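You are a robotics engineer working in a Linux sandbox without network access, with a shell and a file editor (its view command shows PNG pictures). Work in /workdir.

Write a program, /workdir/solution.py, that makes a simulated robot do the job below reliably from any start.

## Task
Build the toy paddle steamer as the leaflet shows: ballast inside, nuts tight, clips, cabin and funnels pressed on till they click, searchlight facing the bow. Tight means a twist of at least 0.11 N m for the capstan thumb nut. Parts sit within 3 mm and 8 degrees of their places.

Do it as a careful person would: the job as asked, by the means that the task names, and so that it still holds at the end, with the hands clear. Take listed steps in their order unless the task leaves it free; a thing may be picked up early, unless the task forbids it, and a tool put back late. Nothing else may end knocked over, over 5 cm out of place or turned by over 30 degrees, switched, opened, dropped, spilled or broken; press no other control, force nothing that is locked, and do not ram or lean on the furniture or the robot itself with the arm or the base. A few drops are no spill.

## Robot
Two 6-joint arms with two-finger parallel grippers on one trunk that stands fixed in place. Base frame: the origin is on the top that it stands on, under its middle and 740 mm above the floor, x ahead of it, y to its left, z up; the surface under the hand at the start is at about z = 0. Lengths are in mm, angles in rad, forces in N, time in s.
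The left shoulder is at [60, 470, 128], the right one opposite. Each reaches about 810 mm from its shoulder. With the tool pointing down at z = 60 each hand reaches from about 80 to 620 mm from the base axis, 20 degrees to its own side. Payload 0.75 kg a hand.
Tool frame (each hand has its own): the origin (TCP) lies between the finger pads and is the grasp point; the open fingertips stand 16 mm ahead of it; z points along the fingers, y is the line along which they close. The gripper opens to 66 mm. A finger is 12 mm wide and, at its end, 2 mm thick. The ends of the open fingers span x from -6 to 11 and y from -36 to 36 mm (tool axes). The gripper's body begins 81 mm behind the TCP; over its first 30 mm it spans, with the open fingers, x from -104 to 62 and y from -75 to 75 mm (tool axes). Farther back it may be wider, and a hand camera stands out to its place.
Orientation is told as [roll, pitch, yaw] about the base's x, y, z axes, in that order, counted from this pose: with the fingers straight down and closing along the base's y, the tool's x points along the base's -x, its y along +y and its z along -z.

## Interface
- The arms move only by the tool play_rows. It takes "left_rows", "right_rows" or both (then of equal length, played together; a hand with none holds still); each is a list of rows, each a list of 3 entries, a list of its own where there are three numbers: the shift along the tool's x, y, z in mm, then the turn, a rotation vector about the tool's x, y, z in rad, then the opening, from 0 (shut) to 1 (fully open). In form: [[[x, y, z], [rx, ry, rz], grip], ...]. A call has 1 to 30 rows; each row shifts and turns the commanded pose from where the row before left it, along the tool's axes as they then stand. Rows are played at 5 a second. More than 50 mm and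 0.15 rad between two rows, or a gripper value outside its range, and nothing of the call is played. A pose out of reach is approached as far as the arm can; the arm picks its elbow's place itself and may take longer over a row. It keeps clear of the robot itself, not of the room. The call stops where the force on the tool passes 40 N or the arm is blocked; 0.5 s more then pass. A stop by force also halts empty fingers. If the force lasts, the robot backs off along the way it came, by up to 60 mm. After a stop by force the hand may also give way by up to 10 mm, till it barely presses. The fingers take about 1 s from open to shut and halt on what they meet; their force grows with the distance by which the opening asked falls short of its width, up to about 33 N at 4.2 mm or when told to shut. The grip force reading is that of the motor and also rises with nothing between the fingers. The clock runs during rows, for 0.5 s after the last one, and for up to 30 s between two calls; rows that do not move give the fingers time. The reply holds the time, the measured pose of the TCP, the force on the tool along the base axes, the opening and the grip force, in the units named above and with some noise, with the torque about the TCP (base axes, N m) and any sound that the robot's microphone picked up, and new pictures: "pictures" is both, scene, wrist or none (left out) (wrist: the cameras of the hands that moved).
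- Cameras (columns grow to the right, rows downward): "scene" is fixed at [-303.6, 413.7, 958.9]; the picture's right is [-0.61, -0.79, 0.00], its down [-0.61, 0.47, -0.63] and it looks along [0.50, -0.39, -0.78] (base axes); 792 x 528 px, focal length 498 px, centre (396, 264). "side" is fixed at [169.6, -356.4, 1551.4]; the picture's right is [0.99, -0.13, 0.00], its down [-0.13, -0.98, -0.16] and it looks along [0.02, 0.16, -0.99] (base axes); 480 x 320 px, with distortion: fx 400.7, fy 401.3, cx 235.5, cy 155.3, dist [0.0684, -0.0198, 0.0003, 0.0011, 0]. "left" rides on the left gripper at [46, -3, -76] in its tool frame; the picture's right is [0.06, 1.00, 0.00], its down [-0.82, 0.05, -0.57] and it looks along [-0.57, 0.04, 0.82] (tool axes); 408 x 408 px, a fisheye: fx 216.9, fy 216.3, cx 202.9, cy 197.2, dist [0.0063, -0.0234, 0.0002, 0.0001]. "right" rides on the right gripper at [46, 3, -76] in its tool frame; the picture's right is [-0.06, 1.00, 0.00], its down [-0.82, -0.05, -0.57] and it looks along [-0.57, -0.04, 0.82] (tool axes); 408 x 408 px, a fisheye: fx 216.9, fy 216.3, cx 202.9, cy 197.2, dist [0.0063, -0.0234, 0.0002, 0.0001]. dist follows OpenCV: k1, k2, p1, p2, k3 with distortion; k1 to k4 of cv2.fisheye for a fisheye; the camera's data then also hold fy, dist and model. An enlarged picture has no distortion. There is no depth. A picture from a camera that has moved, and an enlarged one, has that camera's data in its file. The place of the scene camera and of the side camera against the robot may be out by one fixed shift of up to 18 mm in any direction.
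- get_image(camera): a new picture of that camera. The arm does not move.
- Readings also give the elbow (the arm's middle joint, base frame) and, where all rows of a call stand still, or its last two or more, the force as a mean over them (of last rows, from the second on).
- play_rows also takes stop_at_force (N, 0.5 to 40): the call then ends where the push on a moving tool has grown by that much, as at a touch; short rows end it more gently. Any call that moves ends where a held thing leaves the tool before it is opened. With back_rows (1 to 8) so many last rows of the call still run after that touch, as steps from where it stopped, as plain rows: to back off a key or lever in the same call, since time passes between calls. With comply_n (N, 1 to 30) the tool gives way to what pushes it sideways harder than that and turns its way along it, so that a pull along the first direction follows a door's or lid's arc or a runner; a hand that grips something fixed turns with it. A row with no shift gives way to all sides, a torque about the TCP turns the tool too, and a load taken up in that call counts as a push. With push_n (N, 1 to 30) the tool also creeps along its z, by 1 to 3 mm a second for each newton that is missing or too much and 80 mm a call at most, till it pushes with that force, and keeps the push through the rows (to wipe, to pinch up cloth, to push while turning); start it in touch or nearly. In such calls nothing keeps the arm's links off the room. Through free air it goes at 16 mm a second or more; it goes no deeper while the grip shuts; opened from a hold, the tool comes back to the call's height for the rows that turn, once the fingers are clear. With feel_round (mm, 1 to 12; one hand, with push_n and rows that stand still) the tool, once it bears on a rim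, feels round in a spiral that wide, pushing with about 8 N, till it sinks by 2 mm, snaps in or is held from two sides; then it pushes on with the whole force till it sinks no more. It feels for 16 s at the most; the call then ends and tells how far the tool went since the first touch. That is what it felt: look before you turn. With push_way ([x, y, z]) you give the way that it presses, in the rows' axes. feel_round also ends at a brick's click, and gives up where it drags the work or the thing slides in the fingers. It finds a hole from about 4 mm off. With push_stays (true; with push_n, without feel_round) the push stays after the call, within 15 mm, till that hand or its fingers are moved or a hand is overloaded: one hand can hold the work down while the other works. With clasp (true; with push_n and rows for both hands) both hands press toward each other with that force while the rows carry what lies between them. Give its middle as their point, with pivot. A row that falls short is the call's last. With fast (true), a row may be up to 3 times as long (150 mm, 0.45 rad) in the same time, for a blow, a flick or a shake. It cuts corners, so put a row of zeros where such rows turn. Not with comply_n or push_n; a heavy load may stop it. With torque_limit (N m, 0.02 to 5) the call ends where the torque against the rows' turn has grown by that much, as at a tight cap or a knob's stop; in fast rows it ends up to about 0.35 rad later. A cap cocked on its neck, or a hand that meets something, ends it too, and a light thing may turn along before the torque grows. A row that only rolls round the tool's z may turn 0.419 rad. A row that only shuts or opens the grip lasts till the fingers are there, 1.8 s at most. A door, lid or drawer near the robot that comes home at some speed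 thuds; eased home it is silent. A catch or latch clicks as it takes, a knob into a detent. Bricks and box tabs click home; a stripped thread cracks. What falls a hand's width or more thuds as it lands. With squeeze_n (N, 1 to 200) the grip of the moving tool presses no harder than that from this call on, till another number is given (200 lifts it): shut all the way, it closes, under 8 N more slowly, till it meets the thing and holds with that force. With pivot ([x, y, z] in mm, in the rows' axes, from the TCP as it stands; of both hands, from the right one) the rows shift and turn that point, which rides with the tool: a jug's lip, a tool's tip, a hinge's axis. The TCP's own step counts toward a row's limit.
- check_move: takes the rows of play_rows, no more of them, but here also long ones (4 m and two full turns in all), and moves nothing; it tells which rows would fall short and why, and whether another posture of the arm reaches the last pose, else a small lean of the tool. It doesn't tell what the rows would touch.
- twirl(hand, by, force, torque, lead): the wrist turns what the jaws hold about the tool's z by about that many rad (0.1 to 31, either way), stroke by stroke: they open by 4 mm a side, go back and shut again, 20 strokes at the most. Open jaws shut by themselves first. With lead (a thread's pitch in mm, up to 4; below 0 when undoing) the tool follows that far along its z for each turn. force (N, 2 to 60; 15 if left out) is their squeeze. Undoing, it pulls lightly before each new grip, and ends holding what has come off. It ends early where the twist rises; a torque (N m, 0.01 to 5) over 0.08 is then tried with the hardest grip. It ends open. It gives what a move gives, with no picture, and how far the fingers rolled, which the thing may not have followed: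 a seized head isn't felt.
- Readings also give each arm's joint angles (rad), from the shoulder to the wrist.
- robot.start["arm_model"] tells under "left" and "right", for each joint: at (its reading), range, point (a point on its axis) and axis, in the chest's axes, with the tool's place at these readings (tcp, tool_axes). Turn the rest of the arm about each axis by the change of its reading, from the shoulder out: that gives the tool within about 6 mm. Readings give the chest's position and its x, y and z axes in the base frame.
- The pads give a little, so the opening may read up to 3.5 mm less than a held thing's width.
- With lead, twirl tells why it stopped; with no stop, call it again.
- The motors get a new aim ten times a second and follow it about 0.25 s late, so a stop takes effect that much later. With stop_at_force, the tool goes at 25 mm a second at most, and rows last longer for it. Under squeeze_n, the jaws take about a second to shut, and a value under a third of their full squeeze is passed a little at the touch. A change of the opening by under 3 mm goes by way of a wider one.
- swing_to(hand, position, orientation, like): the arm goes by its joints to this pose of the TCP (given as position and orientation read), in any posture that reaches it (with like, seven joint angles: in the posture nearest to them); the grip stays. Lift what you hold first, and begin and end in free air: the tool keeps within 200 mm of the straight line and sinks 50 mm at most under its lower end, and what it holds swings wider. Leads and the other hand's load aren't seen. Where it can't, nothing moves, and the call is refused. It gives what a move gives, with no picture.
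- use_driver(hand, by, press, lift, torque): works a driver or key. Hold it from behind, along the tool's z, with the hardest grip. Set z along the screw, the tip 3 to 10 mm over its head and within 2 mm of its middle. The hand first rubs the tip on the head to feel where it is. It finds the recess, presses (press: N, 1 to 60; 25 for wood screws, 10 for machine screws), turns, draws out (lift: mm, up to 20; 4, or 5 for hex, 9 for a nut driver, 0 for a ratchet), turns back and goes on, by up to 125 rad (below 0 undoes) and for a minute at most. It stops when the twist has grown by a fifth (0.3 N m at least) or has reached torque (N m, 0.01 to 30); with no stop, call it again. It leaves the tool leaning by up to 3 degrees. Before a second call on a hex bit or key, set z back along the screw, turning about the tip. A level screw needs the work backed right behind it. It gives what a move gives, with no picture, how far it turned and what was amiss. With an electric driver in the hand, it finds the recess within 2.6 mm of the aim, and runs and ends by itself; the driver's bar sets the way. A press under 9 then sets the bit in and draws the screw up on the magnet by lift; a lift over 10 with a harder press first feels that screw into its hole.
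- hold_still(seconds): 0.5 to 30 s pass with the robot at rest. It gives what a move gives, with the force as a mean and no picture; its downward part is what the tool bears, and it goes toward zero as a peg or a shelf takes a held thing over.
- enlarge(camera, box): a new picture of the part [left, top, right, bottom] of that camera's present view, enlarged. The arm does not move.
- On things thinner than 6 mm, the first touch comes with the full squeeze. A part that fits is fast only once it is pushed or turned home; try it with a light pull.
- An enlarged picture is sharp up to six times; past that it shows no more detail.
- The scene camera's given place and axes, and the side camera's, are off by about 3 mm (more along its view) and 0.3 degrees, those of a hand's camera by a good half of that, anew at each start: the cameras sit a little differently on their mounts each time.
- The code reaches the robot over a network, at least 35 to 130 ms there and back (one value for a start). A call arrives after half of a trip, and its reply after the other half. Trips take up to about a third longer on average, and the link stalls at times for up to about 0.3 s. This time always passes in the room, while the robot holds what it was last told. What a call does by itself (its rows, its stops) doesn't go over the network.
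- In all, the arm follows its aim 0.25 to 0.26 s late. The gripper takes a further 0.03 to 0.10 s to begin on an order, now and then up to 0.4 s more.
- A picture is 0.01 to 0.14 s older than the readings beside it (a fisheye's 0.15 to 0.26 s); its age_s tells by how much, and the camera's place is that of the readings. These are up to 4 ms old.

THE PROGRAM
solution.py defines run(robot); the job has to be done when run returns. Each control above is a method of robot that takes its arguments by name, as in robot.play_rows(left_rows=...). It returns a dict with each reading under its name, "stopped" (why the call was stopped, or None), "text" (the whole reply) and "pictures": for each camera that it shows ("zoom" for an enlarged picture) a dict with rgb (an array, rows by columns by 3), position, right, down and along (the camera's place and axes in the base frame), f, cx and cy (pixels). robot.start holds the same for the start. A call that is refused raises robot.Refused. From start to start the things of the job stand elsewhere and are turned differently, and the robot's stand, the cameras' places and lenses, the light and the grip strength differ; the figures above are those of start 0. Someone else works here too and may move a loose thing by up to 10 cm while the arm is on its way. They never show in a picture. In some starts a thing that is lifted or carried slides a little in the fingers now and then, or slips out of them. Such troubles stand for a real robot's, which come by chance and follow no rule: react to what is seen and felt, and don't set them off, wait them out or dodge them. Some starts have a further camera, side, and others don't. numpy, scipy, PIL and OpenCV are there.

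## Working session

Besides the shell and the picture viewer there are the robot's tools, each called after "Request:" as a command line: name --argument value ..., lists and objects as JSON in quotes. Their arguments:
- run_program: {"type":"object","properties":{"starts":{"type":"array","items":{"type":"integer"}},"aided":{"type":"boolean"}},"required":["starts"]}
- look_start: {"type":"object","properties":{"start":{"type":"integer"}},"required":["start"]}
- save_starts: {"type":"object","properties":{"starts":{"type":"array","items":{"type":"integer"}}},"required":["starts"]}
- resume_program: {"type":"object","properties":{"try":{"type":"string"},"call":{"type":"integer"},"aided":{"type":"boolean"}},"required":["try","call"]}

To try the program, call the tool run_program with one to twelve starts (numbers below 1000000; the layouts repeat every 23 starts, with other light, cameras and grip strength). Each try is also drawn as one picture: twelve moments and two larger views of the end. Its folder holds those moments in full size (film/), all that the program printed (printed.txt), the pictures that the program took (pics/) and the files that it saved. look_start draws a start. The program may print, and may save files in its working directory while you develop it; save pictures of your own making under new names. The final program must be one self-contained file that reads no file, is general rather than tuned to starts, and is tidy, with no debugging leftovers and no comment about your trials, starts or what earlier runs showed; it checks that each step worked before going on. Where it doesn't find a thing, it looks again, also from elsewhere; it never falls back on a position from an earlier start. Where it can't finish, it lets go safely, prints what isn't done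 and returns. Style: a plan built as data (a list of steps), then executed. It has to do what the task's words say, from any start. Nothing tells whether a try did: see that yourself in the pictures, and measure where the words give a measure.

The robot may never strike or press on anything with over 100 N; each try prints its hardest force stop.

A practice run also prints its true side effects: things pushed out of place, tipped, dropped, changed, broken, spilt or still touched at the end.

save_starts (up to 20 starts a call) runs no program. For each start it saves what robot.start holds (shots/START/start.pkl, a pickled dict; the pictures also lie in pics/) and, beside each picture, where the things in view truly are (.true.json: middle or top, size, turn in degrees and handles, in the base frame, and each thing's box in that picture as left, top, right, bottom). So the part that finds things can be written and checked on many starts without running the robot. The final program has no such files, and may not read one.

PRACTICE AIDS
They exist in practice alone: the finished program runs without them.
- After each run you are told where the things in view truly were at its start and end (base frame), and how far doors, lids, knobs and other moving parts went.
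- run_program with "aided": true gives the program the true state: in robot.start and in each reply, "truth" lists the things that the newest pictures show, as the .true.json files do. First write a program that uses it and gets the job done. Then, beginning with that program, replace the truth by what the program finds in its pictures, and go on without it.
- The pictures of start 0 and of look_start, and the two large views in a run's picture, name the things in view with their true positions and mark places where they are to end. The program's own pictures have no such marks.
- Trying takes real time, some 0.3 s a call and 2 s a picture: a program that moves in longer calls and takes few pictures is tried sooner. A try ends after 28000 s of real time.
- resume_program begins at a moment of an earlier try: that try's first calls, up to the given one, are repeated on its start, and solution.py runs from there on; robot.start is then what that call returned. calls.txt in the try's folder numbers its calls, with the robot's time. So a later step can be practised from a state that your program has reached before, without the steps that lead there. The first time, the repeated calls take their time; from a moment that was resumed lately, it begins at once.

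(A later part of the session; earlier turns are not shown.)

```bash
cd /workdir; wc -l src/*.py; ls runs | tail -15; cat src/i_build.py
```

```text
   211 src/a_geometry.py
   187 src/b_models.py
   379 src/c_vision.py
   341 src/d_arm.py
   121 src/e_search.py
   259 src/f_bench.py
    64 src/g_survey.py
   332 src/h_job.py
   545 src/i_build.py
    47 src/j_plan.py
  2486 total
025_start38
025_start39
026_start20
026_start21
026_start22
026_start40
026_start41
026_start42
026_start47
026_start48
026_start49
026_start50
026_start59
026_start62
027_start42


class Builder(Workplace):
    """Takes parts, carries them over and fits them."""

    def __init__(self, robot):
        super().__init__(robot)
        self.fitted = {"hull": self.hull}
        self.worker, self.aimed_at, self.snaps_before, self.unheard = None, None, 0, 0

    def seat_of(self, step):
        return self.fitted[step.on].T @ step.seat

    # -- choosing grips

    @staticmethod
    def pick_rise(name):
        return max(MESHES[name].points[:, 2].max() - KINDS[name].height + 40, 90 if name == "deck" else 55)

    def pairings(self, name, take, give):
        """The cheapest way to combine costs by lean and yaw of taking a part and of giving it: cost, and which lean and yaw."""
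        kind = KINDS[name]
        period = 2 * PI / kind.order if kind.order and name != "crown" else 1e-4
        alike = np.abs(wrap(kind.yaws[:, None] - kind.yaws, period)) < 0.01
        total = take + np.where(alike, give[:, None], np.inf).min(axis=2)
        lean, yaw = np.unravel_index(np.argmin(total), total.shape)
        return total[lean, yaw], lean, yaw

    def plan(self, step, things):
        """Which of these parts to take, with which arm and grip, and where to set it down if it has to change hands."""
        bench, name, rise = self.bench, step.name, self.pick_rise(step.name)
        give = {arm: bench.grasp_costs(arm, name, lifted(self.seat_of(step), 2), step.depth + 30, things) for arm in self.arms}
        for costs in give.values():
            costs[:, KINDS[name].spare] = np.inf
            if step.finish == "screw":
                costs[1:] = np.inf
            if name == "deck":   # only this way round does the camera see through the bow hole
                costs[:, 0] += 60
                costs += 15 * np.abs(LEANS[:, None])
            if step.on == "mast":   # leaning this way, the held part hides the mast
                costs += 25 * np.maximum(LEANS[:, None], 0)
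            if name == "pennant":
                costs[:, 0] += 3
        take = {(thing, arm): bench.grasp_costs(arm, name, thing.T, rise, [thing]) for thing in things for arm in self.arms}
        ways = [(*self.pairings(name, costs, give[arm]), thing, arm, None) for (thing, arm), costs in take.items()]
        best = min(ways, key=lambda way: way[0])
        detour = 8.0 + 6 * (name in ("mast", "funnel", "deck"))
        last = min(self.arms, key=lambda arm: give[arm].min())
        (thing, first), costs = min(take.items(), key=lambda item: item[1].min())
        if best[0] > costs.min() + give[last].min() + detour:
            for poses in bench.relay_spots(thing, (first, last)):
                for T in poses:
                    there = {arm: bench.grasp_costs(arm, name, T, rise, [thing]) for arm in {first, last}}
                    cost, lean, turn = self.pairings(name, costs, there[first])
                    ways.append((cost + self.pairings(name, there[last], give[last])[0] + detour, lean, turn, thing, first, T))
                best = min(ways, key=lambda way: way[0])
                if best[0] < costs.min() + give[last].min() + detour + 3:
                    break
        cost, lean, yaw, thing, arm, relay = best
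        log("plan", name=name, cost=cost, lean=LEANS[lean] / DEG, yaw=KINDS[name].yaws[yaw] / DEG, side=arm.side, at=thing.T[:3, 3], relay=None if relay is None else relay[:3, 3])  # dev
        if cost > 150:
            raise Trouble(f"no grip on the {name} has room")
        return thing, arm, grasp_pose(name, KINDS[name].yaws[yaw], LEANS[lean]), KINDS[name].widths[yaw], relay

    def best_seat(self, seat, rise):
        """Of the look-alike poses on a seat, the turn at which the held part is best let down."""
        turns = variants(self.held.name)
        tools = lifted(seat, 2) @ turns @ inv(self.in_hand)
        costs = self.bench.costs(self.holder, tools, roomy_opening(self.held.name), rise)
        self.aimed_at = tools[np.argmin(costs)]
        if costs.min() > 150:
            raise Trouble(f"the {self.held.name} cannot be brought there as it is held")
        return turns[np.argmin(costs)]

    # -- taking and setting down

    def take(self, step):
        """Pick up a part for this step. Returns where it has to be set down, if it has to."""
        if not self.bench.likeliest(step.name):
            self.find_again(step.name)
        things = self.bench.likeliest(step.name)
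        if not things:
            raise Trouble(f"no {step.name} has been found")
        for _ in range(4):
            thing, arm, grasp, width, relay = self.plan(step, things)
            planned, self.aimed_at, arm.opening = thing.T, thing.T @ grasp, 1.0
            self.travel(arm, arm.chain.solve(lifted(planned @ grasp, self.pick_rise(step.name))))
            self.locate(arm, thing)
            change = gap(planned, thing.T)
            if norm(change[:3]) < 8 and norm(change[3:]) < 5 * DEG:
                break
            things = [thing]
        arm.opening = roomy_opening(step.name) / FULL_OPENING
        arm.settle(lifted(thing.T @ grasp, self.pick_rise(step.name) - 25), within=2.5, speed=120, tries=2)
        arm.settle(lifted(thing.T @ grasp, 6), within=2.0, speed=50, tries=2)
        close = arm.look(apply(thing.T, thing.mesh.points))
        found = self.refine(close, step.name, thing.T, close.fingers + self.bench.screens([thing]))
        log("close", view=close, name=step.name, T=found.T, score=found.score, moved=gap(thing.T, found.T), tool=arm.tool)  # dev
        if found.score < 0.4:
            arm.rise(self.pick_rise(step.name))
            raise Missing(thing)
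        thing.T = found.T
        arm.settle(thing.T @ grasp, within=1.0, tries=5)
        before = arm.tool  # dev
        arm.grip(0)
        in_hand = inv(arm.tool) @ thing.T
        log("grip", name=step.name, width=arm.width, miss=gap(thing.T @ grasp, before), shift=gap(before, arm.tool))  # dev
        if abs(arm.width - width + 1) > 4.5:
            self.let_go(arm, self.pick_rise(step.name))
            raise Missing(thing)
        in_hand[1, 3] -= apply(in_hand, [0, 0, KINDS[step.name].height])[1]
        self.held, self.holder, self.in_hand, self.held_width = thing, arm, in_hand, width
        self.bench.things.remove(thing)
        arm.rise(max(40, step.depth + 15 if thing.T[2, 3] > ABOARD else 0))
        self.check_hold()
        return relay

    def let_go(self, arm, rise, opening=FULL_OPENING):
        arm.ease()
        arm.grip(opening)
        self.held = self.holder = None
        arm.rise(rise)

    def set_down(self, spot):
        arm, thing = self.holder, self.held
        spot = spot @ self.best_seat(spot, 40)
        self.travel(arm, arm.chain.solve(lifted(spot, 40) @ inv(self.in_hand)))
        self.see_held(arm.look(apply(arm.tool @ self.in_hand, thing.mesh.points)))
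        arm.settle(lifted(spot, 7) @ inv(self.in_hand), within=2.0)
        self.check_hold()
        foot = (arm.tool @ self.in_hand)[:3, 3]
        arm.dip(foot, foot[2] - spot[2, 3] + 5)
        log("down", name=thing.name, z=(arm.tool @ self.in_hand)[2, 3] - spot[2, 3])  # dev
        thing.T = levelled(arm.tool @ self.in_hand, spot[2, 3])
        self.bench.things.append(thing)
        self.let_go(arm, self.pick_rise(thing.name), min(roomy_opening(thing.name) + 6, FULL_OPENING))

    def put_aside(self):
        """Set the held part down on the nearest free place."""
        arm, tools = self.holder, variants(self.held.name) @ inv(self.in_hand)
        self.held.T = arm.tool @ self.in_hand
        spots = [T for poses in self.bench.relay_spots(self.held, [arm]) for T in poses]
        if not spots:
            raise Trouble(f"there is no free place for the {self.held.name}")
        costs = [self.bench.costs(arm, lifted(T, 2) @ tools, roomy_opening(self.held.name), 40).min() for T in spots]
        self.set_down(spots[np.argmin(costs)])

    # -- fitting

    def approach(self, step):
        """Carry the held part over its seat, wherever the boat now stands. Returns its pose where they will meet."""
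        arm, rise = self.holder, step.depth + 30
        for _ in range(4):
            seat = self.seat_of(step)
            turn = self.best_seat(seat, rise)
            hidden = step.name == "deck"
            if hidden and not self.peek_at_boat(arm, lifted(seat @ turn, rise) @ inv(self.in_hand)):
                self.find_boat()
            self.travel(arm, arm.chain.solve(lifted(self.seat_of(step) @ turn, rise) @ inv(self.in_hand)))
            if not hidden and not self.see_boat(arm):
                self.find_boat()
            elif norm(gap(seat, self.seat_of(step))[:3]) < 10:
                return self.seat_of(step) @ turn @ at(z=step.depth), turn
        raise Trouble("the boat cannot be made out from above")

    def hover(self, mouth):
        """Bring the held part 5 mm over the mouth; from higher up in two stages, as the first may overshoot."""
        arm, tool = self.holder, lifted(levelled(mouth), 5) @ inv(self.in_hand)
        if arm.tool[2, 3] > tool[2, 3] + 15:
            arm.line(lifted(tool, 11), speed=60, rest=3)
        arm.settle(tool, within=1.8)
        self.check_hold()

    def see_mouth(self, step, mouth, turn, spread):
        """Measure the held part and the one it goes on in one picture. Returns the better pose where they will meet."""
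        arm, mesh = self.holder, self.held.mesh
        view = arm.look(np.r_[apply(arm.tool @ self.in_hand, mesh.points), apply(lifted(mouth, -step.depth), mesh.points)], 8)
        self.see_held(view)
        parents = [self.fitted[step.on]] + [self.fitted.get("deck")] * (step.finish == "screw")
        parents += [thing for thing in self.fitted.values() if thing.name == "clip" and step.name == "deck"]
        back = inv(parents[0].place @ step.seat @ turn @ at(z=step.depth))
        tilt = 2.5 if step.on == "mast" else 0.3
        fit = Fit([view], [(parent.mesh, back @ parent.place) for parent in parents], mouth, firmness(spread, 0.5, tilt, 0.7),
                  screens=view.fingers + self.held_body() + self.bench.screens(parents), reach=(2.5 * spread, 1.5, 1, 0.6, 0.4))
        log("mouth", view=view, name=parents[0].name, T=fit.T @ back @ parents[0].place, support=fit.support, seen=fit.seen, moved=gap(mouth, fit.T), held=self.held_body()[0][1], hname=self.held.name)  # dev
        return fit.T if fit.support > 0.4 else mouth

    def see_stud(self, mouth):
        """Turn the deck's pose over the hull till its bow hole is over the stud seen through it; None if none shows."""
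        arm, belief = self.holder, firmness(2, 0.3, 0.1, 0.1)
        sight = apply(mouth, [BOW_HOLE, 0, 0]) - arm.camera()[:3, 3]
        starts = [at(*xy) for xy in np.r_[[[0, 0]], circle(1, 6), circle(2, 12), circle(3, 18)]]

        def rating(fit):
            return (fit.support - 0.45) * fit.seen ** 0.5

        for x, y in (0, 0), (5, 0), (-5, 0), (0, 5), (0, -5):
            self.hover(at(*sight[:2] * 7 / sight[2]) @ mouth @ at(x, y))
            guess = arm.tool @ self.in_hand @ at(BOW_HOLE)
            view = arm.look(guess[None, :3, 3]).crop(guess[:3, 3], 8)
            hole = max((Fit([view], alone(ROUND_HOLE), guess @ start, belief, reach=(1, 0.6, 0.3)) for start in starts[:19]), key=rating)
            stud = max((Fit([view], alone(STUD_TIP), levelled(hole.T, mouth[2, 3]) @ start, belief, screens=[(PEEPHOLE, hole.T)],
                            reach=(0.8, 0.5, 0.3)) for start in starts), key=rating)
            along, across, _ = apply(inv(mouth @ at(BOW_HOLE)), (guess + stud.T - hole.T)[:3, 3])
            log("stud", view=view, name="deck", T=hole.T @ at(-BOW_HOLE), hole=hole.support, off=gap(guess, hole.T)[:2] @ mouth[:2, :2], rating=rating(stud), moved=[along, across])  # dev
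            if hole.support < 0.7:
                return mouth
            if rating(stud) > 2.8:
                return mouth @ at(CLIP_LINE + along, 0, 0, across / (BOW_HOLE - CLIP_LINE)) @ at(-CLIP_LINE)
        return None

    def line_up(self, step, x, y):
        """Bring the held part just over its seat, so far off. Returns where they meet and the look-alike turn chosen."""
        arm = self.holder
        for _ in range(3):
            mouth, turn = self.approach(step)
            self.hover(self.see_mouth(step, mouth, turn, 1.5))
            mouth = levelled(self.see_mouth(step, mouth, turn, 0.8))
            if step.name != "deck":
                self.trim(at(*levelled(arm.tool @ pose(axes=DOWNWARD))[:2, :2] @ [x, y]) @ mouth)
                return mouth, turn
            mouth = self.see_stud(mouth)
            if mouth is not None:
                self.hover(mouth)
                self.trim(mouth @ at(BOW_HOLE + y, 0, 0, x / 85) @ at(-BOW_HOLE))
                return mouth, turn
            self.find_boat()
        raise Trouble("the stud does not show through the deck's hole")

    def trim(self, mouth):
        """Correct the wrist until the part, let down by the shoulder, would meet the mouth squarely."""
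        arm = self.holder
        arm.relax()
        for _ in range(10):
            part = arm.tool @ self.in_hand
            miss = gap(part, mouth)
            miss[:3] += arm.way_down(part[:3, 3])[0] * miss[2]
            if max(norm(miss[:2]), abs(miss[5]) * self.held.mesh.radius) < 0.4 + 0.04 * _:
                break
            arm.nudge(part[:3, 3], 0.6 * miss[[0, 1, 5]])
        log("trim", tries=_, miss=miss * [1, 1, 1, 57.3, 57.3, 57.3], above=part[2, 3] - mouth[2, 3])  # dev

    def sunk(self, mouth):
        """How far the held part has gone in; the deck, at the higher of its holes."""
        self.check_hold()
        points = [[BOW_HOLE, 0, 0], [-107, 0, 0]] if self.held.name == "deck" else [[0, 0, 0]]
        return mouth[2, 3] - apply(self.holder.tool @ self.in_hand, points)[:, 2].max()

    def clicked(self):
        return self.robot.snaps > self.snaps_before

    def enter(self, step, mouth):
        """Start the held part on its peg or in its hole. Returns whether it went in."""
        arm, bite, hover = self.holder, np.clip(step.depth - 1, 7, 10), max(-self.sunk(mouth), 0)
        point, play = mouth[:3, 3], min(2.5 / self.held.mesh.radius, 0.15)
        pivot = apply(mouth, [BOW_HOLE * (step.name == "deck"), 0, 0])
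        for action in (lambda: arm.dip(point + hover * UP, hover + bite, hover + 2), lambda: arm.wiggle(pivot, play),
                       lambda: arm.press(point, 2.0) or arm.wiggle(pivot, play)):
            action()
            if step.name == "deck":
                self.see_held(arm.look())
            miss = gap(mouth, arm.tool @ self.in_hand)  # dev
            log("dip", name=step.name, miss=np.r_[miss[:3] @ levelled(arm.tool @ pose(axes=DOWNWARD))[:3, :3], miss[3:] / DEG], view=arm.look(apply(mouth, self.held.mesh.points), 10))  # dev
            if self.sunk(mouth) > min(step.depth / 2, 4) or self.clicked() or step.name == "ballast":
                return True
        return False

    def ease_in(self, step, mouth):
        """Let a started snap fit down by the shoulder; a clip, which can stray along the axle, is kept over its fork."""
        arm = self.holder
        for _ in range(4):
            part, left = arm.tool @ self.in_hand, step.depth - self.sunk(mouth)
            astray = gap(part, mouth)[:3] @ mouth[:3, 1]
            log("ease", left=left, astray=astray, force=arm.force)  # dev
            if self.clicked() or left < 0 or arm.force[2] > BEARING:
                break
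            if step.name == "clip" and abs(astray) > 0.7:
                arm.nudge(part[:3, 3], 0.7 * astray * np.r_[mouth[:2, 1], 0], free=False)
            arm.dip(part[:3, 3], np.clip(left + 0.5, 1.5, 3), straight_after=0)

    def push_home(self, step, mouth):
        """Bring the started part down to its seat. Returns whether it got there."""
        arm, left = self.holder, step.depth - self.sunk(mouth)
        if left < 3 and step.finish == "lay":
            return True
        if step.finish == "click":
            self.ease_in(step, mouth)
        elif left > 4 and step.finish == "lay":
            arm.line(pose((arm.tool @ self.in_hand)[:3, 3] - left * UP, mouth[:3, :3]) @ inv(self.in_hand), speed=40, free=False)
        for newtons in (8, 12) if step.finish == "click" else (2, 4):
            point = apply(arm.tool @ self.in_hand, [0, 0, KINDS[step.name].height])
            arm.press(point, 3 if self.clicked() else newtons)
            left = step.depth - self.sunk(mouth)
            log("press", newtons=newtons, left=left, force=arm.force, heard="snap" * self.clicked())  # dev
            if left < -5 and not self.clicked():
                return False
            if self.clicked() or step.finish == "screw" or (step.finish == "lay" and left < 3):
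                return True
            arm.wiggle(point, min(1.0 / self.held.mesh.radius, 0.08))
        return self.clicked() or (step.name != "clip" and self.sunk(mouth) > min(step.depth / 2, step.depth - 3))

    def fit(self, step):
        """Fit the held part, trying round about if it lands on a rim, and let go of it."""
        arm, thing = self.holder, self.held
        self.snaps_before = self.robot.snaps if step.finish == "click" else np.inf
        for k, (x, y) in enumerate(SEARCH):
            if k == 3:
                self.find_boat()
            mouth, turn = self.line_up(step, x, y)
            if self.enter(step, mouth) and self.push_home(step, mouth):
                break
            arm.ease()
            arm.rise(self.sunk(mouth) + 20)
        else:
            raise Trouble(f"the {step.name} does not go on")
        place = self.fitted[step.on].place @ step.seat
        thing.place = nearest_variant(step.name, place @ turn, place)
        thing.T = self.hull.T @ thing.place
        self.bench.things.append(thing)
        self.fitted[step.label], self.worker = thing, arm
        if step.finish == "screw":
            self.held = self.holder = None
        else:
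            self.let_go(arm, self.pick_rise(step.name) - 15, roomy_opening(step.name))

    # -- pressing home again

    def sprung(self):
        """How many of the parts that have clicked have been heard to come loose again."""
        due = sum(step.finish == "click" and step.label in self.fitted for step in PLAN)
        return due - self.robot.snaps + self.robot.pops - self.unheard

    def press_again(self, thing, newtons):
        """Press on a fitted part with the fingertips; on the cabin, by its roof once that is on."""
        spot, opening = at(z=thing.mesh.points[:, 2].max()), 0
        if thing.name == "cabin":
            spot, opening = (at(-28, 0, 67), 32) if "roof" in self.fitted else (at(-28, 0, 42), 0)
        under = [other for other in self.fitted.values() if norm(other.T[:2, 3] - (thing.T @ spot)[:2, 3]) < 5] + [thing]
        tools = np.array([spot @ at(yaw=yaw * DEG) @ pose(axes=rot([0, lean, 0]) @ DOWNWARD) @ at(-4, 0, -FINGER_LENGTH)
                          for lean in LEANS[:5] for yaw in SQUARELY])
        costs = np.array([self.bench.costs(arm, thing.T @ tools, opening, 40, under) + np.arange(20) // 4 for arm in self.arms])
        if costs.min() > 150:
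            return
        side, best = np.unravel_index(np.argmin(costs), costs.shape)
        arm = self.arms[side]
        for _ in range(2):
            self.travel(arm, arm.chain.solve(lifted(thing.T @ tools[best], 45)))
            arm.grip(FULL_OPENING)
            if self.see_boat(arm):
                break
            self.find_boat()
        arm.grip(opening)
        arm.settle(lifted(thing.T @ tools[best], 4), within=1.0)
        point, self.snaps_before = (thing.T @ spot)[:3, 3], self.robot.snaps
        arm.dip(point, 6)
        for share in (0.6, 1.0):
            if not self.clicked():
                arm.press(point, share * newtons)
        log("again", name=thing.name, newtons=newtons, cost=costs.min(), miss=gap(thing.T @ tools[best], arm.tool)[:3], force=arm.force, sprung=self.sprung(), view=arm.look(point[None], 30))  # dev
        arm.ease()
        arm.rise(45)
        arm.grip(FULL_OPENING)

    def make_fast(self):
        """Press the snap fits home in turn, the cabin first and last, until what has come loose has clicked again.

        A click can go unheard, so after the hardest round it is enough that the last sound was one.
        """
        snapped = [self.fitted[step.label] for step in PLAN[::-1] if step.finish == "click" and step.label in self.fitted]
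        cabin = [thing for thing in snapped if thing.name == "cabin"]
        for newtons in (9, 14, 10):
            for thing in cabin + [other for other in snapped if other not in cabin] + cabin:
                if self.sprung() > 0:
                    self.press_again(thing, newtons)
            if newtons > 9 and not self.robot.popped_last:
                break
        self.unheard += self.sprung()

    # -- screwing

    def see_nut(self, arm, nut, height):
        """Where the foot of a started nut is, so high above its seat; None if it does not show there."""
        guess = lifted(nut.T, height)
        view = arm.look(apply(guess, nut.mesh.points), 10)
        fit = max((Fit([view], alone(nut.mesh), guess @ at(x, y), firmness(3, 0.4, 0.3, 10), screens=view.fingers, reach=(2, 1.2, 0.8, 0.5))
                   for x, y in np.r_[[[0, 0]], circle(2, 6)]), key=lambda fit: fit.support)
        log("nut", view=view, name="nut", T=fit.T, support=fit.support, moved=gap(guess, fit.T)[:3], tool=arm.tool)  # dev
        return fit.T[:3, 3] if fit.support > 0.6 else None

    def regrip(self, arm, nut, height, squeeze):
        """Open, turn the wrist back, and grip the nut squarely where it now stands, so high above its seat."""
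        arm.ease()
        arm.grip(roomy_opening("nut"))
        self.move_boat(pose(np.r_[arm.tool[:2, 3] - nut.T[:2, 3], 0]) @ self.hull.T)
        arm.roll(-STROKE - arm.aim[5])
        grasp = at(yaw=yaw_of(arm.tool @ pose(axes=DOWNWARD))) @ grasp_pose("nut", 0, 0)
        for _ in range(3):
            self.see_boat(arm)
            foot = self.see_nut(arm, nut, height)
            arm.settle(pose(nut.T[:3, 3] + height * UP if foot is None else foot) @ grasp, within=1.0)
            arm.grip(0, squeeze_n=squeeze)
            if abs(arm.width - KINDS["nut"].width + 1) < 4.5:
                return
            self.let_go(arm, 40, roomy_opening("nut"))
            self.find_boat()
            self.travel(arm, arm.chain.solve(pose(nut.T[:3, 3] + 30 * UP) @ grasp))
        raise Missing(nut)

    def screw_down(self, arm, nut):
        """Run a nut most of the way down in light strokes; then feel for its seat and tighten it, pressing the boat down."""
        idle, twists, squeeze = [], [], SQUEEZE
        for stroke in range(LIGHT_STROKES + 7):
            height = max(THREAD_LENGTH - stroke * STROKE / PI * PITCH, 0.3)
            self.regrip(arm, nut, height, 6 if stroke < LIGHT_STROKES else squeeze)
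            if stroke < LIGHT_STROKES:
                arm.dip(arm.tool[:3, 3], 1.0, rest=1)
                arm.roll(STROKE - arm.aim[5])
                idle.append(arm.twist)
                log("stroke", twist=arm.twist, z=arm.tool[2, 3], width=arm.width)  # dev
                continue
            arm.press(arm.tool[:3, 3], 10)
            while arm.aim[5] < STROKE:
                arm.roll(0.1 if twists and twists[-1] > 0.07 else 0.2, rest=1)
                twists.append(arm.twist - np.median(idle))
                if sum(twist > TIGHT for twist in twists[-5:]) >= 3:
                    nut.tight = True
                    log("tight", friction=np.median(idle), stroke=stroke, twists=twists[-12:], z=arm.tool[2, 3])  # dev
                    return
                if len(twists) > 8 and np.median(twists[-8:]) > 0.08:
                    twists, squeeze = [], squeeze + 5
                    break
            log("loose", friction=np.median(idle), twists=twists[-27:], z=arm.tool[2, 3])  # dev
        raise Trouble("the nut does not get tight")

    def tighten(self, arm, nut):
        try:
            self.screw_down(arm, nut)
        finally:
            arm.ease()
            arm.grip(roomy_opening("nut"), squeeze_n=200)
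            arm.rise(self.pick_rise("nut") - 15)

    # -- checking and carrying on

    def sight_seat(self, arm, thing):
        """Whether a fitted part shows at its place; how well it shows, and in which pose."""
        if not self.see_boat(arm):
            q = arm.q
            self.find_boat()
            self.travel(arm, arm.chain.solve(lifted(arm.chain.forward(q), 20), q))
            self.see_boat(arm)
        view = arm.look(apply(thing.T, thing.mesh.points), 12)
        screens = view.fingers + self.bench.screens([thing])
        guess = flag_turned(view, thing.T, screens, 90) if thing.name == "pennant" else thing.T
        fit = max((Fit([view], alone(thing.mesh), guess @ at(yaw=yaw * DEG), firmness(2, 3, 3, 5), screens=screens,
                       reach=(4, 2.5, 1.5, 1, 0.6)) for yaw in ROLLS.get(thing.name, [0])), key=lambda fit: fit.support)
        shift, turn = apply(fit.T, thing.mesh.middle) - thing.middle, gap(thing.T, fit.T)[3:]
        sight = unit(thing.middle - view.T[:3, 3])
        paint, _ = paint_match(view, thing.mesh, fit.T, screens)
        log("seat", view=view, name=thing.name, T=fit.T, support=fit.support, paint=paint, across=norm(np.cross(shift, sight)), along=shift @ sight, turn=turn / DEG)  # dev
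        shown = fit.support > 0.55 and paint > 0.3
        square = thing.name == "nut" or (norm(turn) < 8 * DEG and (thing.name not in ROLLS or abs(turn[2]) < 4.5 * DEG))
        seated = shown and square and norm(np.cross(shift, sight)) < 2.5 and abs(shift @ sight) < 8
        return seated, fit.support * paint - 0.01 * norm(shift), inv(self.hull.T) @ fit.T

    def check_seat(self, arm, step):
        """See that the part sits, from other sides too if in doubt. If it does not, it counts as loose again."""
        thing = self.fitted[step.label]
        arm.grip(FULL_OPENING)
        sightings = [self.sight_seat(arm, thing)]
        for _ in range(2):
            options, leans = self.bench.viewpoints(arm, thing.middle, 170, (0, 20, -20))
            if not sightings[-1][0] and len(options):
                self.travel(arm, options[np.argmin(np.abs(np.abs(options[:, 5] - arm.q[5]) - 2) - leans)])
                sightings.append(self.sight_seat(arm, thing))
        seated, _, place = max(sightings, key=lambda sighting: sighting[:2])
        if not seated and step.finish != "screw" and not self.clicked():
            del self.fitted[step.label]
            thing.T, thing.place = self.hull.T @ place, None
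            raise Trouble(f"the {step.label} does not sit")

    def recover(self, step, trouble):
        """After a mishap, get back to empty hands and a known place of the part."""
        log("trouble", what=repr(trouble))  # dev
        self.bench.shunned += [] if self.aimed_at is None else [self.aimed_at]
        if isinstance(trouble, Missing):
            self.bench.things.remove(trouble.thing)
            self.fitted.pop(step.label, None)
            self.find_again(step.name, trouble.thing.middle)
        elif self.held:
            arm = self.holder
            arm.ease()
            where = apply(arm.tool @ self.in_hand, self.held.mesh.middle)
            arm.rise(30)
            try:
                self.check_hold()
                self.put_aside()
            except Lost:
                self.let_go(arm, 20)
                self.find_again(step.name, where)
        else:
            self.draw_back()

    def draw_back(self):
        for arm in self.arms:
            if arm.tool[2, 3] < 200:
                arm.ease()
                arm.rise(30)

    def attempt(self, step):
        """Carry a step on from where it stands. Returns whether it is done, rather than the part passed on."""
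        if step.label not in self.fitted:
            relay = self.take(step)
            if relay is not None:
                self.set_down(relay)
                return False
            self.fit(step)
        thing = self.fitted[step.label]
        if step.finish == "screw" and not thing.tight:
            self.tighten(self.worker, thing)
        self.check_seat(self.worker, step)
        self.make_fast()
        return True

    def do(self, step):
        """Carry out a step of the plan, going on anew after a mishap."""
        trouble, self.bench.shunned, self.aimed_at = None, [], None
        for _ in range(10):
            try:
                if trouble:
                    self.recover(step, trouble)
                trouble = None
                if self.attempt(step):
                    return
            except Trouble as mishap:
                trouble = mishap
        raise Trouble(f"the {step.label} cannot be brought to its place ({trouble})")

    def stand_clear(self):
        """Put down whatever is still held, and take the hands away."""
        for action in [self.draw_back] + [self.put_aside] * bool(self.held) + [lambda arm=arm: self.park(arm) for arm in self.arms]:
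            try:
                action()
            except Trouble as trouble:
                print(f"While standing clear: {trouble}.")
```

```bash
cd /workdir; cat src/f_bench.py
```

```text
# ---------------------------------------------------------------- what is where, and the ways round it

POSTS = np.array([(0, 0, 52, 45), (0, 0, 42, 100), (-15, 0, 24, 500),      # the robot's own: x, y, radius, top
                  (60, 470, 112, 25), (60, 470, 87, 200), (60, -470, 112, 25), (60, -470, 87, 200)], float)
ALCOVE = np.array([[-420.0, -312.0], [375.0, 988.0]])   # the table's corners, between walls, from the fittings tray
SHELF_HEIGHT = 640.0
SURE = 0.68
LEANS = np.array([0, 10, -10, 20, -20, 30, -30, 40, -40, 50, -50]) * DEG


def distance_to(cells):
    """How far each cell of the table is from the nearest of these, in mm."""
    return 5 * np.minimum(cv2.distanceTransform((~cells).astype(np.uint8), cv2.DIST_L2, 3), 200)


def on_map(values, points):
    """A map of the table, read at some points."""
    return sample(values.astype(np.float32), (points[..., 1::-1] - TABLE[0, 0, 1::-1]) / 5)


def hand_balls(opening):
    """Balls (x, y, z, radius in the tool's frame) that cover the hand."""
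    sections = [(16.7, -1.5, 9, 0, 1, 0), (9, -4.5, 10.5, 0.7, 5, 0.3), (0, -8, 12, 1.5, 10, 1), (-10, -11, 13, 3, 15, 2),
                (-23, -15, 15, 5, 21, 3), (-38, -22, 25, 6, 24, 4), (-55, -28, 28, 7, 28, 6)]
    fingers = [(x, side * (opening / 2 + y), z, r) for z, x0, x1, y0, y1, r in sections
               for x in np.linspace(x0, x1, 3 if z > -20 else 4) for y in (y0, y1) for side in (1, -1)]
    body = [(x, y, -89, 14) for x in np.linspace(-27, 54, 5) for y in np.linspace(-67, 67, 8)]
    bump = [(x, y, -97, 16) for x in (-50, -72, -94) for y in (-18, 0, 18)]
    return np.array(fingers + body + bump + [(52, 0, -84, 22), (0, 0, -135, 50), (0, 0, -200, 45)])


def grasp_pose(name, yaw, lean):
    """The tool's pose in the frame of a part that it holds."""
    kind = KINDS[name]
    pad = 0.0 if name == "nut" else 3.0
    return at(0, 0, kind.height, yaw) @ pose(axes=rot([0, lean, 0]) @ DOWNWARD) @ at(-pad, 0, kind.deep - FINGER_LENGTH)


def roomy_opening(name):
    return min(KINDS[name].width + (8 if name == "ballast" else 11), FULL_OPENING)


def variants(name):
    """Turns about z that leave a part as it is."""
    order = 24 if name == "crown" else KINDS[name].order or 24
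    return np.array([at(yaw=k * 2 * PI / order) for k in range(order)])


class Bench:
    """The things on the table, and which of its cells have been seen bare."""

    def __init__(self):
        self.things, self.walls = [], np.array([[-100.0, -570.0], [670.0, 570.0]])
        self.bare = np.zeros(TABLE.shape[:2], bool)
        self.clutter = np.full(TABLE.shape[:2], 999.0, np.float32)
        self.shunned = []

    def named(self, name):
        return [thing for thing in self.things if thing.name == name]

    def loose(self):
        return [thing for thing in self.things if thing.name in PARTS and thing.place is None]

    def screens(self, without=()):
        return [thing.screen for thing in self.things if thing not in without and thing.score >= 0.5]

    def wanted(self):
        return [name for name in PARTS if sum(thing.score >= SURE for thing in self.named(name)) < KINDS[name].count]

    def likeliest(self, name):
        """The loose parts of a kind, without the rivals that are left over."""
        ranked = sorted(self.named(name), key=lambda thing: (thing.place is None, -thing.score))
        return [thing for thing in ranked[:KINDS[name].count] if thing.place is None]

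    def search(self, view, screens=(), region=None, names=None):
        """Look for the parts that are missing or in doubt, large ones first; the likeliest and one rival are kept."""
        names = self.wanted() if names is None else names
        for group in (PARTS[:4], PARTS[4:]):
            sure = [thing for thing in self.things if thing.score >= SURE]
            found = [thing for name in group if name in names for thing in hunt(view, name, sure, screens, region)
                     if self.on_table(thing.middle, 20, 0)]
            doubtful = [thing for thing in self.things if thing.score < SURE]
            self.things = sure
            for thing in sorted(found + doubtful, key=lambda thing: -thing.score):
                kin = self.named(thing.name)
                needed = len(kin) < KINDS[thing.name].count
                rival = len(kin) == KINDS[thing.name].count and thing.score > max(0.55, min(other.score for other in kin) - 0.15)
                if thing.score > 0.4 and (needed or rival) and not any(
                        thing.overlaps(other) for other in self.things if not other.name.endswith("tray")):
                    self.things.append(thing)

    def mark_bare(self, view, screens=()):
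        on_tray = np.zeros(self.bare.shape, bool)
        for tray in self.named("hull tray") + self.named("fittings tray"):
            on_tray |= np.all(np.abs(apply(inv(tray.T), TABLE)[..., :2]) < (156, 141), axis=-1)
        small = view.shrunk(view.size[0] / 800)
        pixels = small.project(TABLE)
        wood, grey = (sample(small.paint(name), pixels) > 0.3 for name in ("wood", "grey"))
        bare = (wood | (grey & on_tray & (sample(small.paint("black"), pixels) < 0.9))) & small.shows(pixels)
        bare &= norm(TABLE - view.T[:3, 3]) < 2 * view.T[2, 3]
        bare[bare] = in_sight(view, TABLE[bare], screens)
        self.bare |= bare

    def unexplained(self, margin, least):
        """Patches, at least so many cells wide, that were neither seen bare nor lie at a known thing."""
        cells = ~self.bare & (self.clearance(TABLE + UP * 12, trays=False, clutter=False, doubts=False) > margin)
        return cv2.morphologyEx(cells.astype(np.uint8), cv2.MORPH_OPEN, np.ones((least, least))) > 0

    def mark_clutter(self):
        """Whatever else stands at the back of the table is taken to be tall."""
        self.clutter = distance_to(self.unexplained(25, 6) & (TABLE[..., 0] > self.walls[1, 0] - 125))

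    def to_walls(self, points):
        return np.minimum((self.walls[1] - points[..., :2]).min(axis=-1), points[..., 1] - self.walls[0, 1])

    @staticmethod
    def to_posts(points):
        return np.min([np.maximum(norm(points[..., :2] - (x, y)) - radius, points[..., 2] - top) for x, y, radius, top in POSTS], axis=0)

    def on_table(self, points, from_walls, from_posts):
        return (self.to_walls(points) > from_walls) & (self.to_posts(points) > from_posts) & (points[..., 0] > self.walls[0, 0])

    def elbow_room(self, arm, q):
        return self.to_walls(arm.chain.elbow_corners(q)).min(axis=-1) - 32

    def clearance(self, points, without=(), trays=True, clutter=True, doubts=True):
        """The distance from points to the nearest thing, post or wall; exact up to 60 mm."""
        flat = points.reshape(-1, 3)
        room = np.min([self.to_walls(flat), self.to_posts(flat), SHELF_HEIGHT - flat[:, 2]], axis=0)
        if clutter:
            room = np.minimum(room, np.maximum(on_map(self.clutter, flat) - 5, flat[:, 2] - 170))
        for thing in self.things:
            if thing in without or (thing.name.endswith("tray") and not trays) or (thing.score < SURE and not doubts):
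                continue
            local = apply(inv(thing.T), flat)
            low, high = thing.mesh.boxes[:, 0].min(axis=0), thing.mesh.boxes[:, 1].max(axis=0)
            near = np.flatnonzero(norm(np.maximum(np.maximum(low - local, local - high), 0)) < np.minimum(room, 60))
            room[near] = np.minimum(room[near], thing.distance(flat[near]))
        return room.reshape(points.shape[:-1])

    def margins(self, tools, balls, without=()):
        """For each tool pose, the room that each ball has."""
        points = balls[:, :3] @ np.swapaxes(tools[..., :3, :3], -1, -2) + tools[..., None, :3, 3]
        return np.minimum(self.clearance(points, without), points[..., 2] + 2) - balls[:, 3]

    def costs(self, arm, tools, opening, rise, without=()):
        """How awkward it is to come down onto each tool pose: near the joints' limits or things, or tried in vain."""
        tools = np.array(tools)
        flat = tools.reshape(-1, 4, 4)
        stages = np.repeat(flat[:, None], 3, axis=1)
        stages[..., 2, 3] += [0, min(rise, 25), rise]
        q = arm.chain.solve(stages)
        room = np.minimum(arm.chain.room(q), np.nan_to_num(self.elbow_room(arm, q)) / 150).min(axis=1)
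        cost = np.where(room > 0.03, (np.maximum(0.3 - room, 0) / 0.15) ** 2, np.inf)
        fit = np.flatnonzero(np.isfinite(cost))
        if len(fit):
            balls = hand_balls(opening)
            margin = self.margins(stages[fit, :2], balls, without).min(axis=1)
            wanted = 3 + 0.7 * np.minimum(balls[:, 3], 10)
            cost[fit] += np.sum(0.4 * np.clip(1 - margin / wanted, 0, 1) ** 2 + 3 * np.maximum(-margin, 0), axis=1)
            cost[fit] += 0.03 * q[fit, 0, 5] ** 2
        for T in self.shunned:
            alike = norm((flat - T)[:, :3, :3].reshape(-1, 9)) < 0.4, np.abs(flat[:, :3, 1] @ T[:3, 1]) > 0.95
            cost += 4 * (norm(flat[:, :3, 3] - T[:3, 3]) < 25) * np.sum(alike, axis=0)
        return cost.reshape(tools.shape[:-2])

    def grasp_costs(self, arm, name, T, rise, without=(), leans=LEANS):
        """Costs by lean and yaw of holding a part at pose T."""
        grasps = np.array([[grasp_pose(name, yaw, lean) for yaw in KINDS[name].yaws] for lean in leans])
        costs = self.costs(arm, T @ grasps, roomy_opening(name), rise, without)
        return costs + (leans[:, None] / (20 * DEG)) ** 2 + 6 * KINDS[name].spare

    def route(self, arm, goal, load=None):
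        """Joint angles from here to the goal, as low as leaves room for the hand and what it carries."""
        balls = hand_balls(FULL_OPENING)
        balls = balls if load is None else np.r_[balls, load]
        start, best = arm.q, None
        ends = self.margins(arm.chain.forward(np.array([start, goal])), balls).min(axis=1)
        for swing_in, height, pull_in in itertools.product((0, 1), (0, 150, 190, 230, 270, 310, 350), (1.0, 0.8, 1.4)):
            corners = [raised(arm.chain, q, height, pull_in) for q in (start, goal)]
            inward = [q + (np.clip(q[0], *sorted(-np.sign(arm.chain.shoulder[1]) * np.array([0.35, 1.0]))) - q[0]) * np.eye(6)[0]
                      for q in corners]
            corners = [start, corners[0], *inward * swing_in, corners[1], goal]
            legs = [steps(arm.chain, a, b) for a, b in zip(corners, corners[1:])]
            path = np.concatenate([steps(arm.chain, a, b, 0.5) for a, b in zip(corners, corners[1:])])
            tools = arm.chain.forward(path)
            away = norm(tools[:, None, :2, 3] - arm.chain.forward(np.array([start, goal]))[:, :2, 3])
            lowest = (tools[:, 2:3, :3] @ balls[:, :3].T)[:, 0].min(axis=1) + tools[:, 2, 3]
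            needed = np.minimum(np.min(ends - 4 + 0.5 * away, axis=1), 25)
            spare = min(np.min(self.margins(tools, balls).min(axis=1) - needed),
                        np.min(lowest - np.minimum(1.2 * away.min(axis=1), 100)),
                        3 * (self.elbow_room(arm, path).min() - min(self.elbow_room(arm, np.array([start, goal])).min() - 2, 10)))
            if best is None or spare > best[0]:
                best = spare, np.concatenate([np.r_[leg, leg[-1:]] for leg, a in zip(legs, corners) if norm(leg[-1] - a) > 1e-6] or legs)
            if spare >= 0:
                break
        if best[0] < 0: log("route", spare=best[0], start=start, goal=goal, side=arm.side)  # dev
        if best[0] < -20:
            raise NoWay("there is no clear way for the arm")
        return best[1]

    def viewpoints(self, arm, point, distance, leans=(0, 15, -15, 30, -30, 45, -45)):
        """Joint angles from which the hand's camera sees a point beyond the fingertips, and their leans."""
        turns = [(yaw, lean * DEG) for lean in leans for yaw in np.arange(16) * PI / 8]
        stand_off = at(*(-arm.mount[:3, 3] - distance * unit(np.array([-0.08, 0, 1]))))
        tools = np.array([at(*point, yaw) @ pose(axes=rot([0, lean, 0]) @ DOWNWARD) @ stand_off for yaw, lean in turns])
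        q = arm.chain.solve(tools)
        fit = np.flatnonzero((arm.chain.room(q) > 0.08) & (self.elbow_room(arm, q) > 15))
        fit = fit[self.margins(tools[fit], hand_balls(FULL_OPENING)).min(axis=1) > 30] if len(fit) else fit
        return q[fit], np.abs(turns)[fit, 1]

    def relay_spots(self, thing, arms):
        """Bare places that these arms reach, the best first; for each, the poses in which the thing has room there."""
        floor = np.minimum(self.side_room(TABLE, thing), distance_to(self.unexplained(10, 4)))
        grid, order = TABLE[40:134:2, ::2].reshape(-1, 3), KINDS[thing.name].order
        yaws = np.arange(0, 360 / order, 30) * DEG if order in (1, 2, 4) else np.zeros(1)
        rim = thing.mesh.points[np.argmax(thing.mesh.points[:, :2] @ circle(1, 16).T, axis=0)]
        footprint = np.r_[rim, (rim + np.roll(rim, 1, axis=0)) / 2, thing.mesh.spots[:50]]
        room = np.array([on_map(floor, grid[:, None] + apply(at(yaw=yaw), footprint)).min(axis=1) for yaw in yaws])
        reach = np.array([norm(grid[:, :2] - arm.chain.shoulder[:2]) for arm in arms])
        worth = np.minimum(room.max(axis=0), 45) - 0.4 * np.maximum(reach.max(axis=0) - 490, 0) - 0.4 * np.maximum(260 - reach.min(axis=0), 0)
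        worth = worth - 0.01 * norm(grid - thing.T[:3, 3]) - 1000 * (room.max(axis=0) < 6)
        for _ in range(6):
            best = np.argmax(worth)
            if worth[best] > -100:
                yield [at(*grid[best, :2], floor_level(grid[best], self.things), yaw) for yaw in yaws[room[:, best] >= 6]]
            worth[norm(grid - grid[best]) < 45] = -1000

    def side_room(self, points, without):
        """The level distance from points on a floor to whatever stands on it."""
        room = np.minimum(self.to_walls(points) - 40, self.to_posts(points))
        for thing in self.things:
            boxes = thing.mesh.boxes[thing.mesh.boxes[:, 1, 2] > 5] if thing.name.endswith("tray") else thing.mesh.boxes
            local = apply(inv(thing.T), points)[..., None, :2]
            if thing is not without:
                room = np.minimum(room, norm(np.maximum(np.maximum(boxes[:, 0, :2] - local, local - boxes[:, 1, :2]), 0)).min(axis=-1))
        return room


def raised(chain, q, height, pull_in):
    """The posture with the tool lifted to a height, and its reach scaled as asked or as far as needed."""
    T = chain.forward(q)
    if T[2, 3] >= height and pull_in == 1:
        return q
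    out = (T[:3, 3] - chain.shoulder) * [1, 1, 0]
    for share in np.arange(np.clip(pull_in, min(280 / norm(out), 1), max(400 / norm(out), 1)), 0.5, -0.04):
        lift = chain.solve(pose(T[:3, 3] - (1 - share) * out + max(height - T[2, 3], 0) * UP, T[:3, :3]), q)
        if chain.room(lift) > min(chain.room(q), 0.1) - 0.03:
            return lift
    return q - [0, 0.3, 0, 0, 0, 0]


def steps(chain, a, b, share=1.0):
    """Joint angles from a to b, without a, no farther apart than a share of the longest row."""
    tools = chain.forward(np.linspace(a, b, 9))
    length = max(norm(np.diff(tools[:, :3, 3], axis=0)).max() / 44, norm(np.diff(tools[:, :3, :3], axis=0).reshape(8, 9)).max() / 0.195)
    return np.linspace(a, b, int(8 * length / share) + 2)[1:]
```

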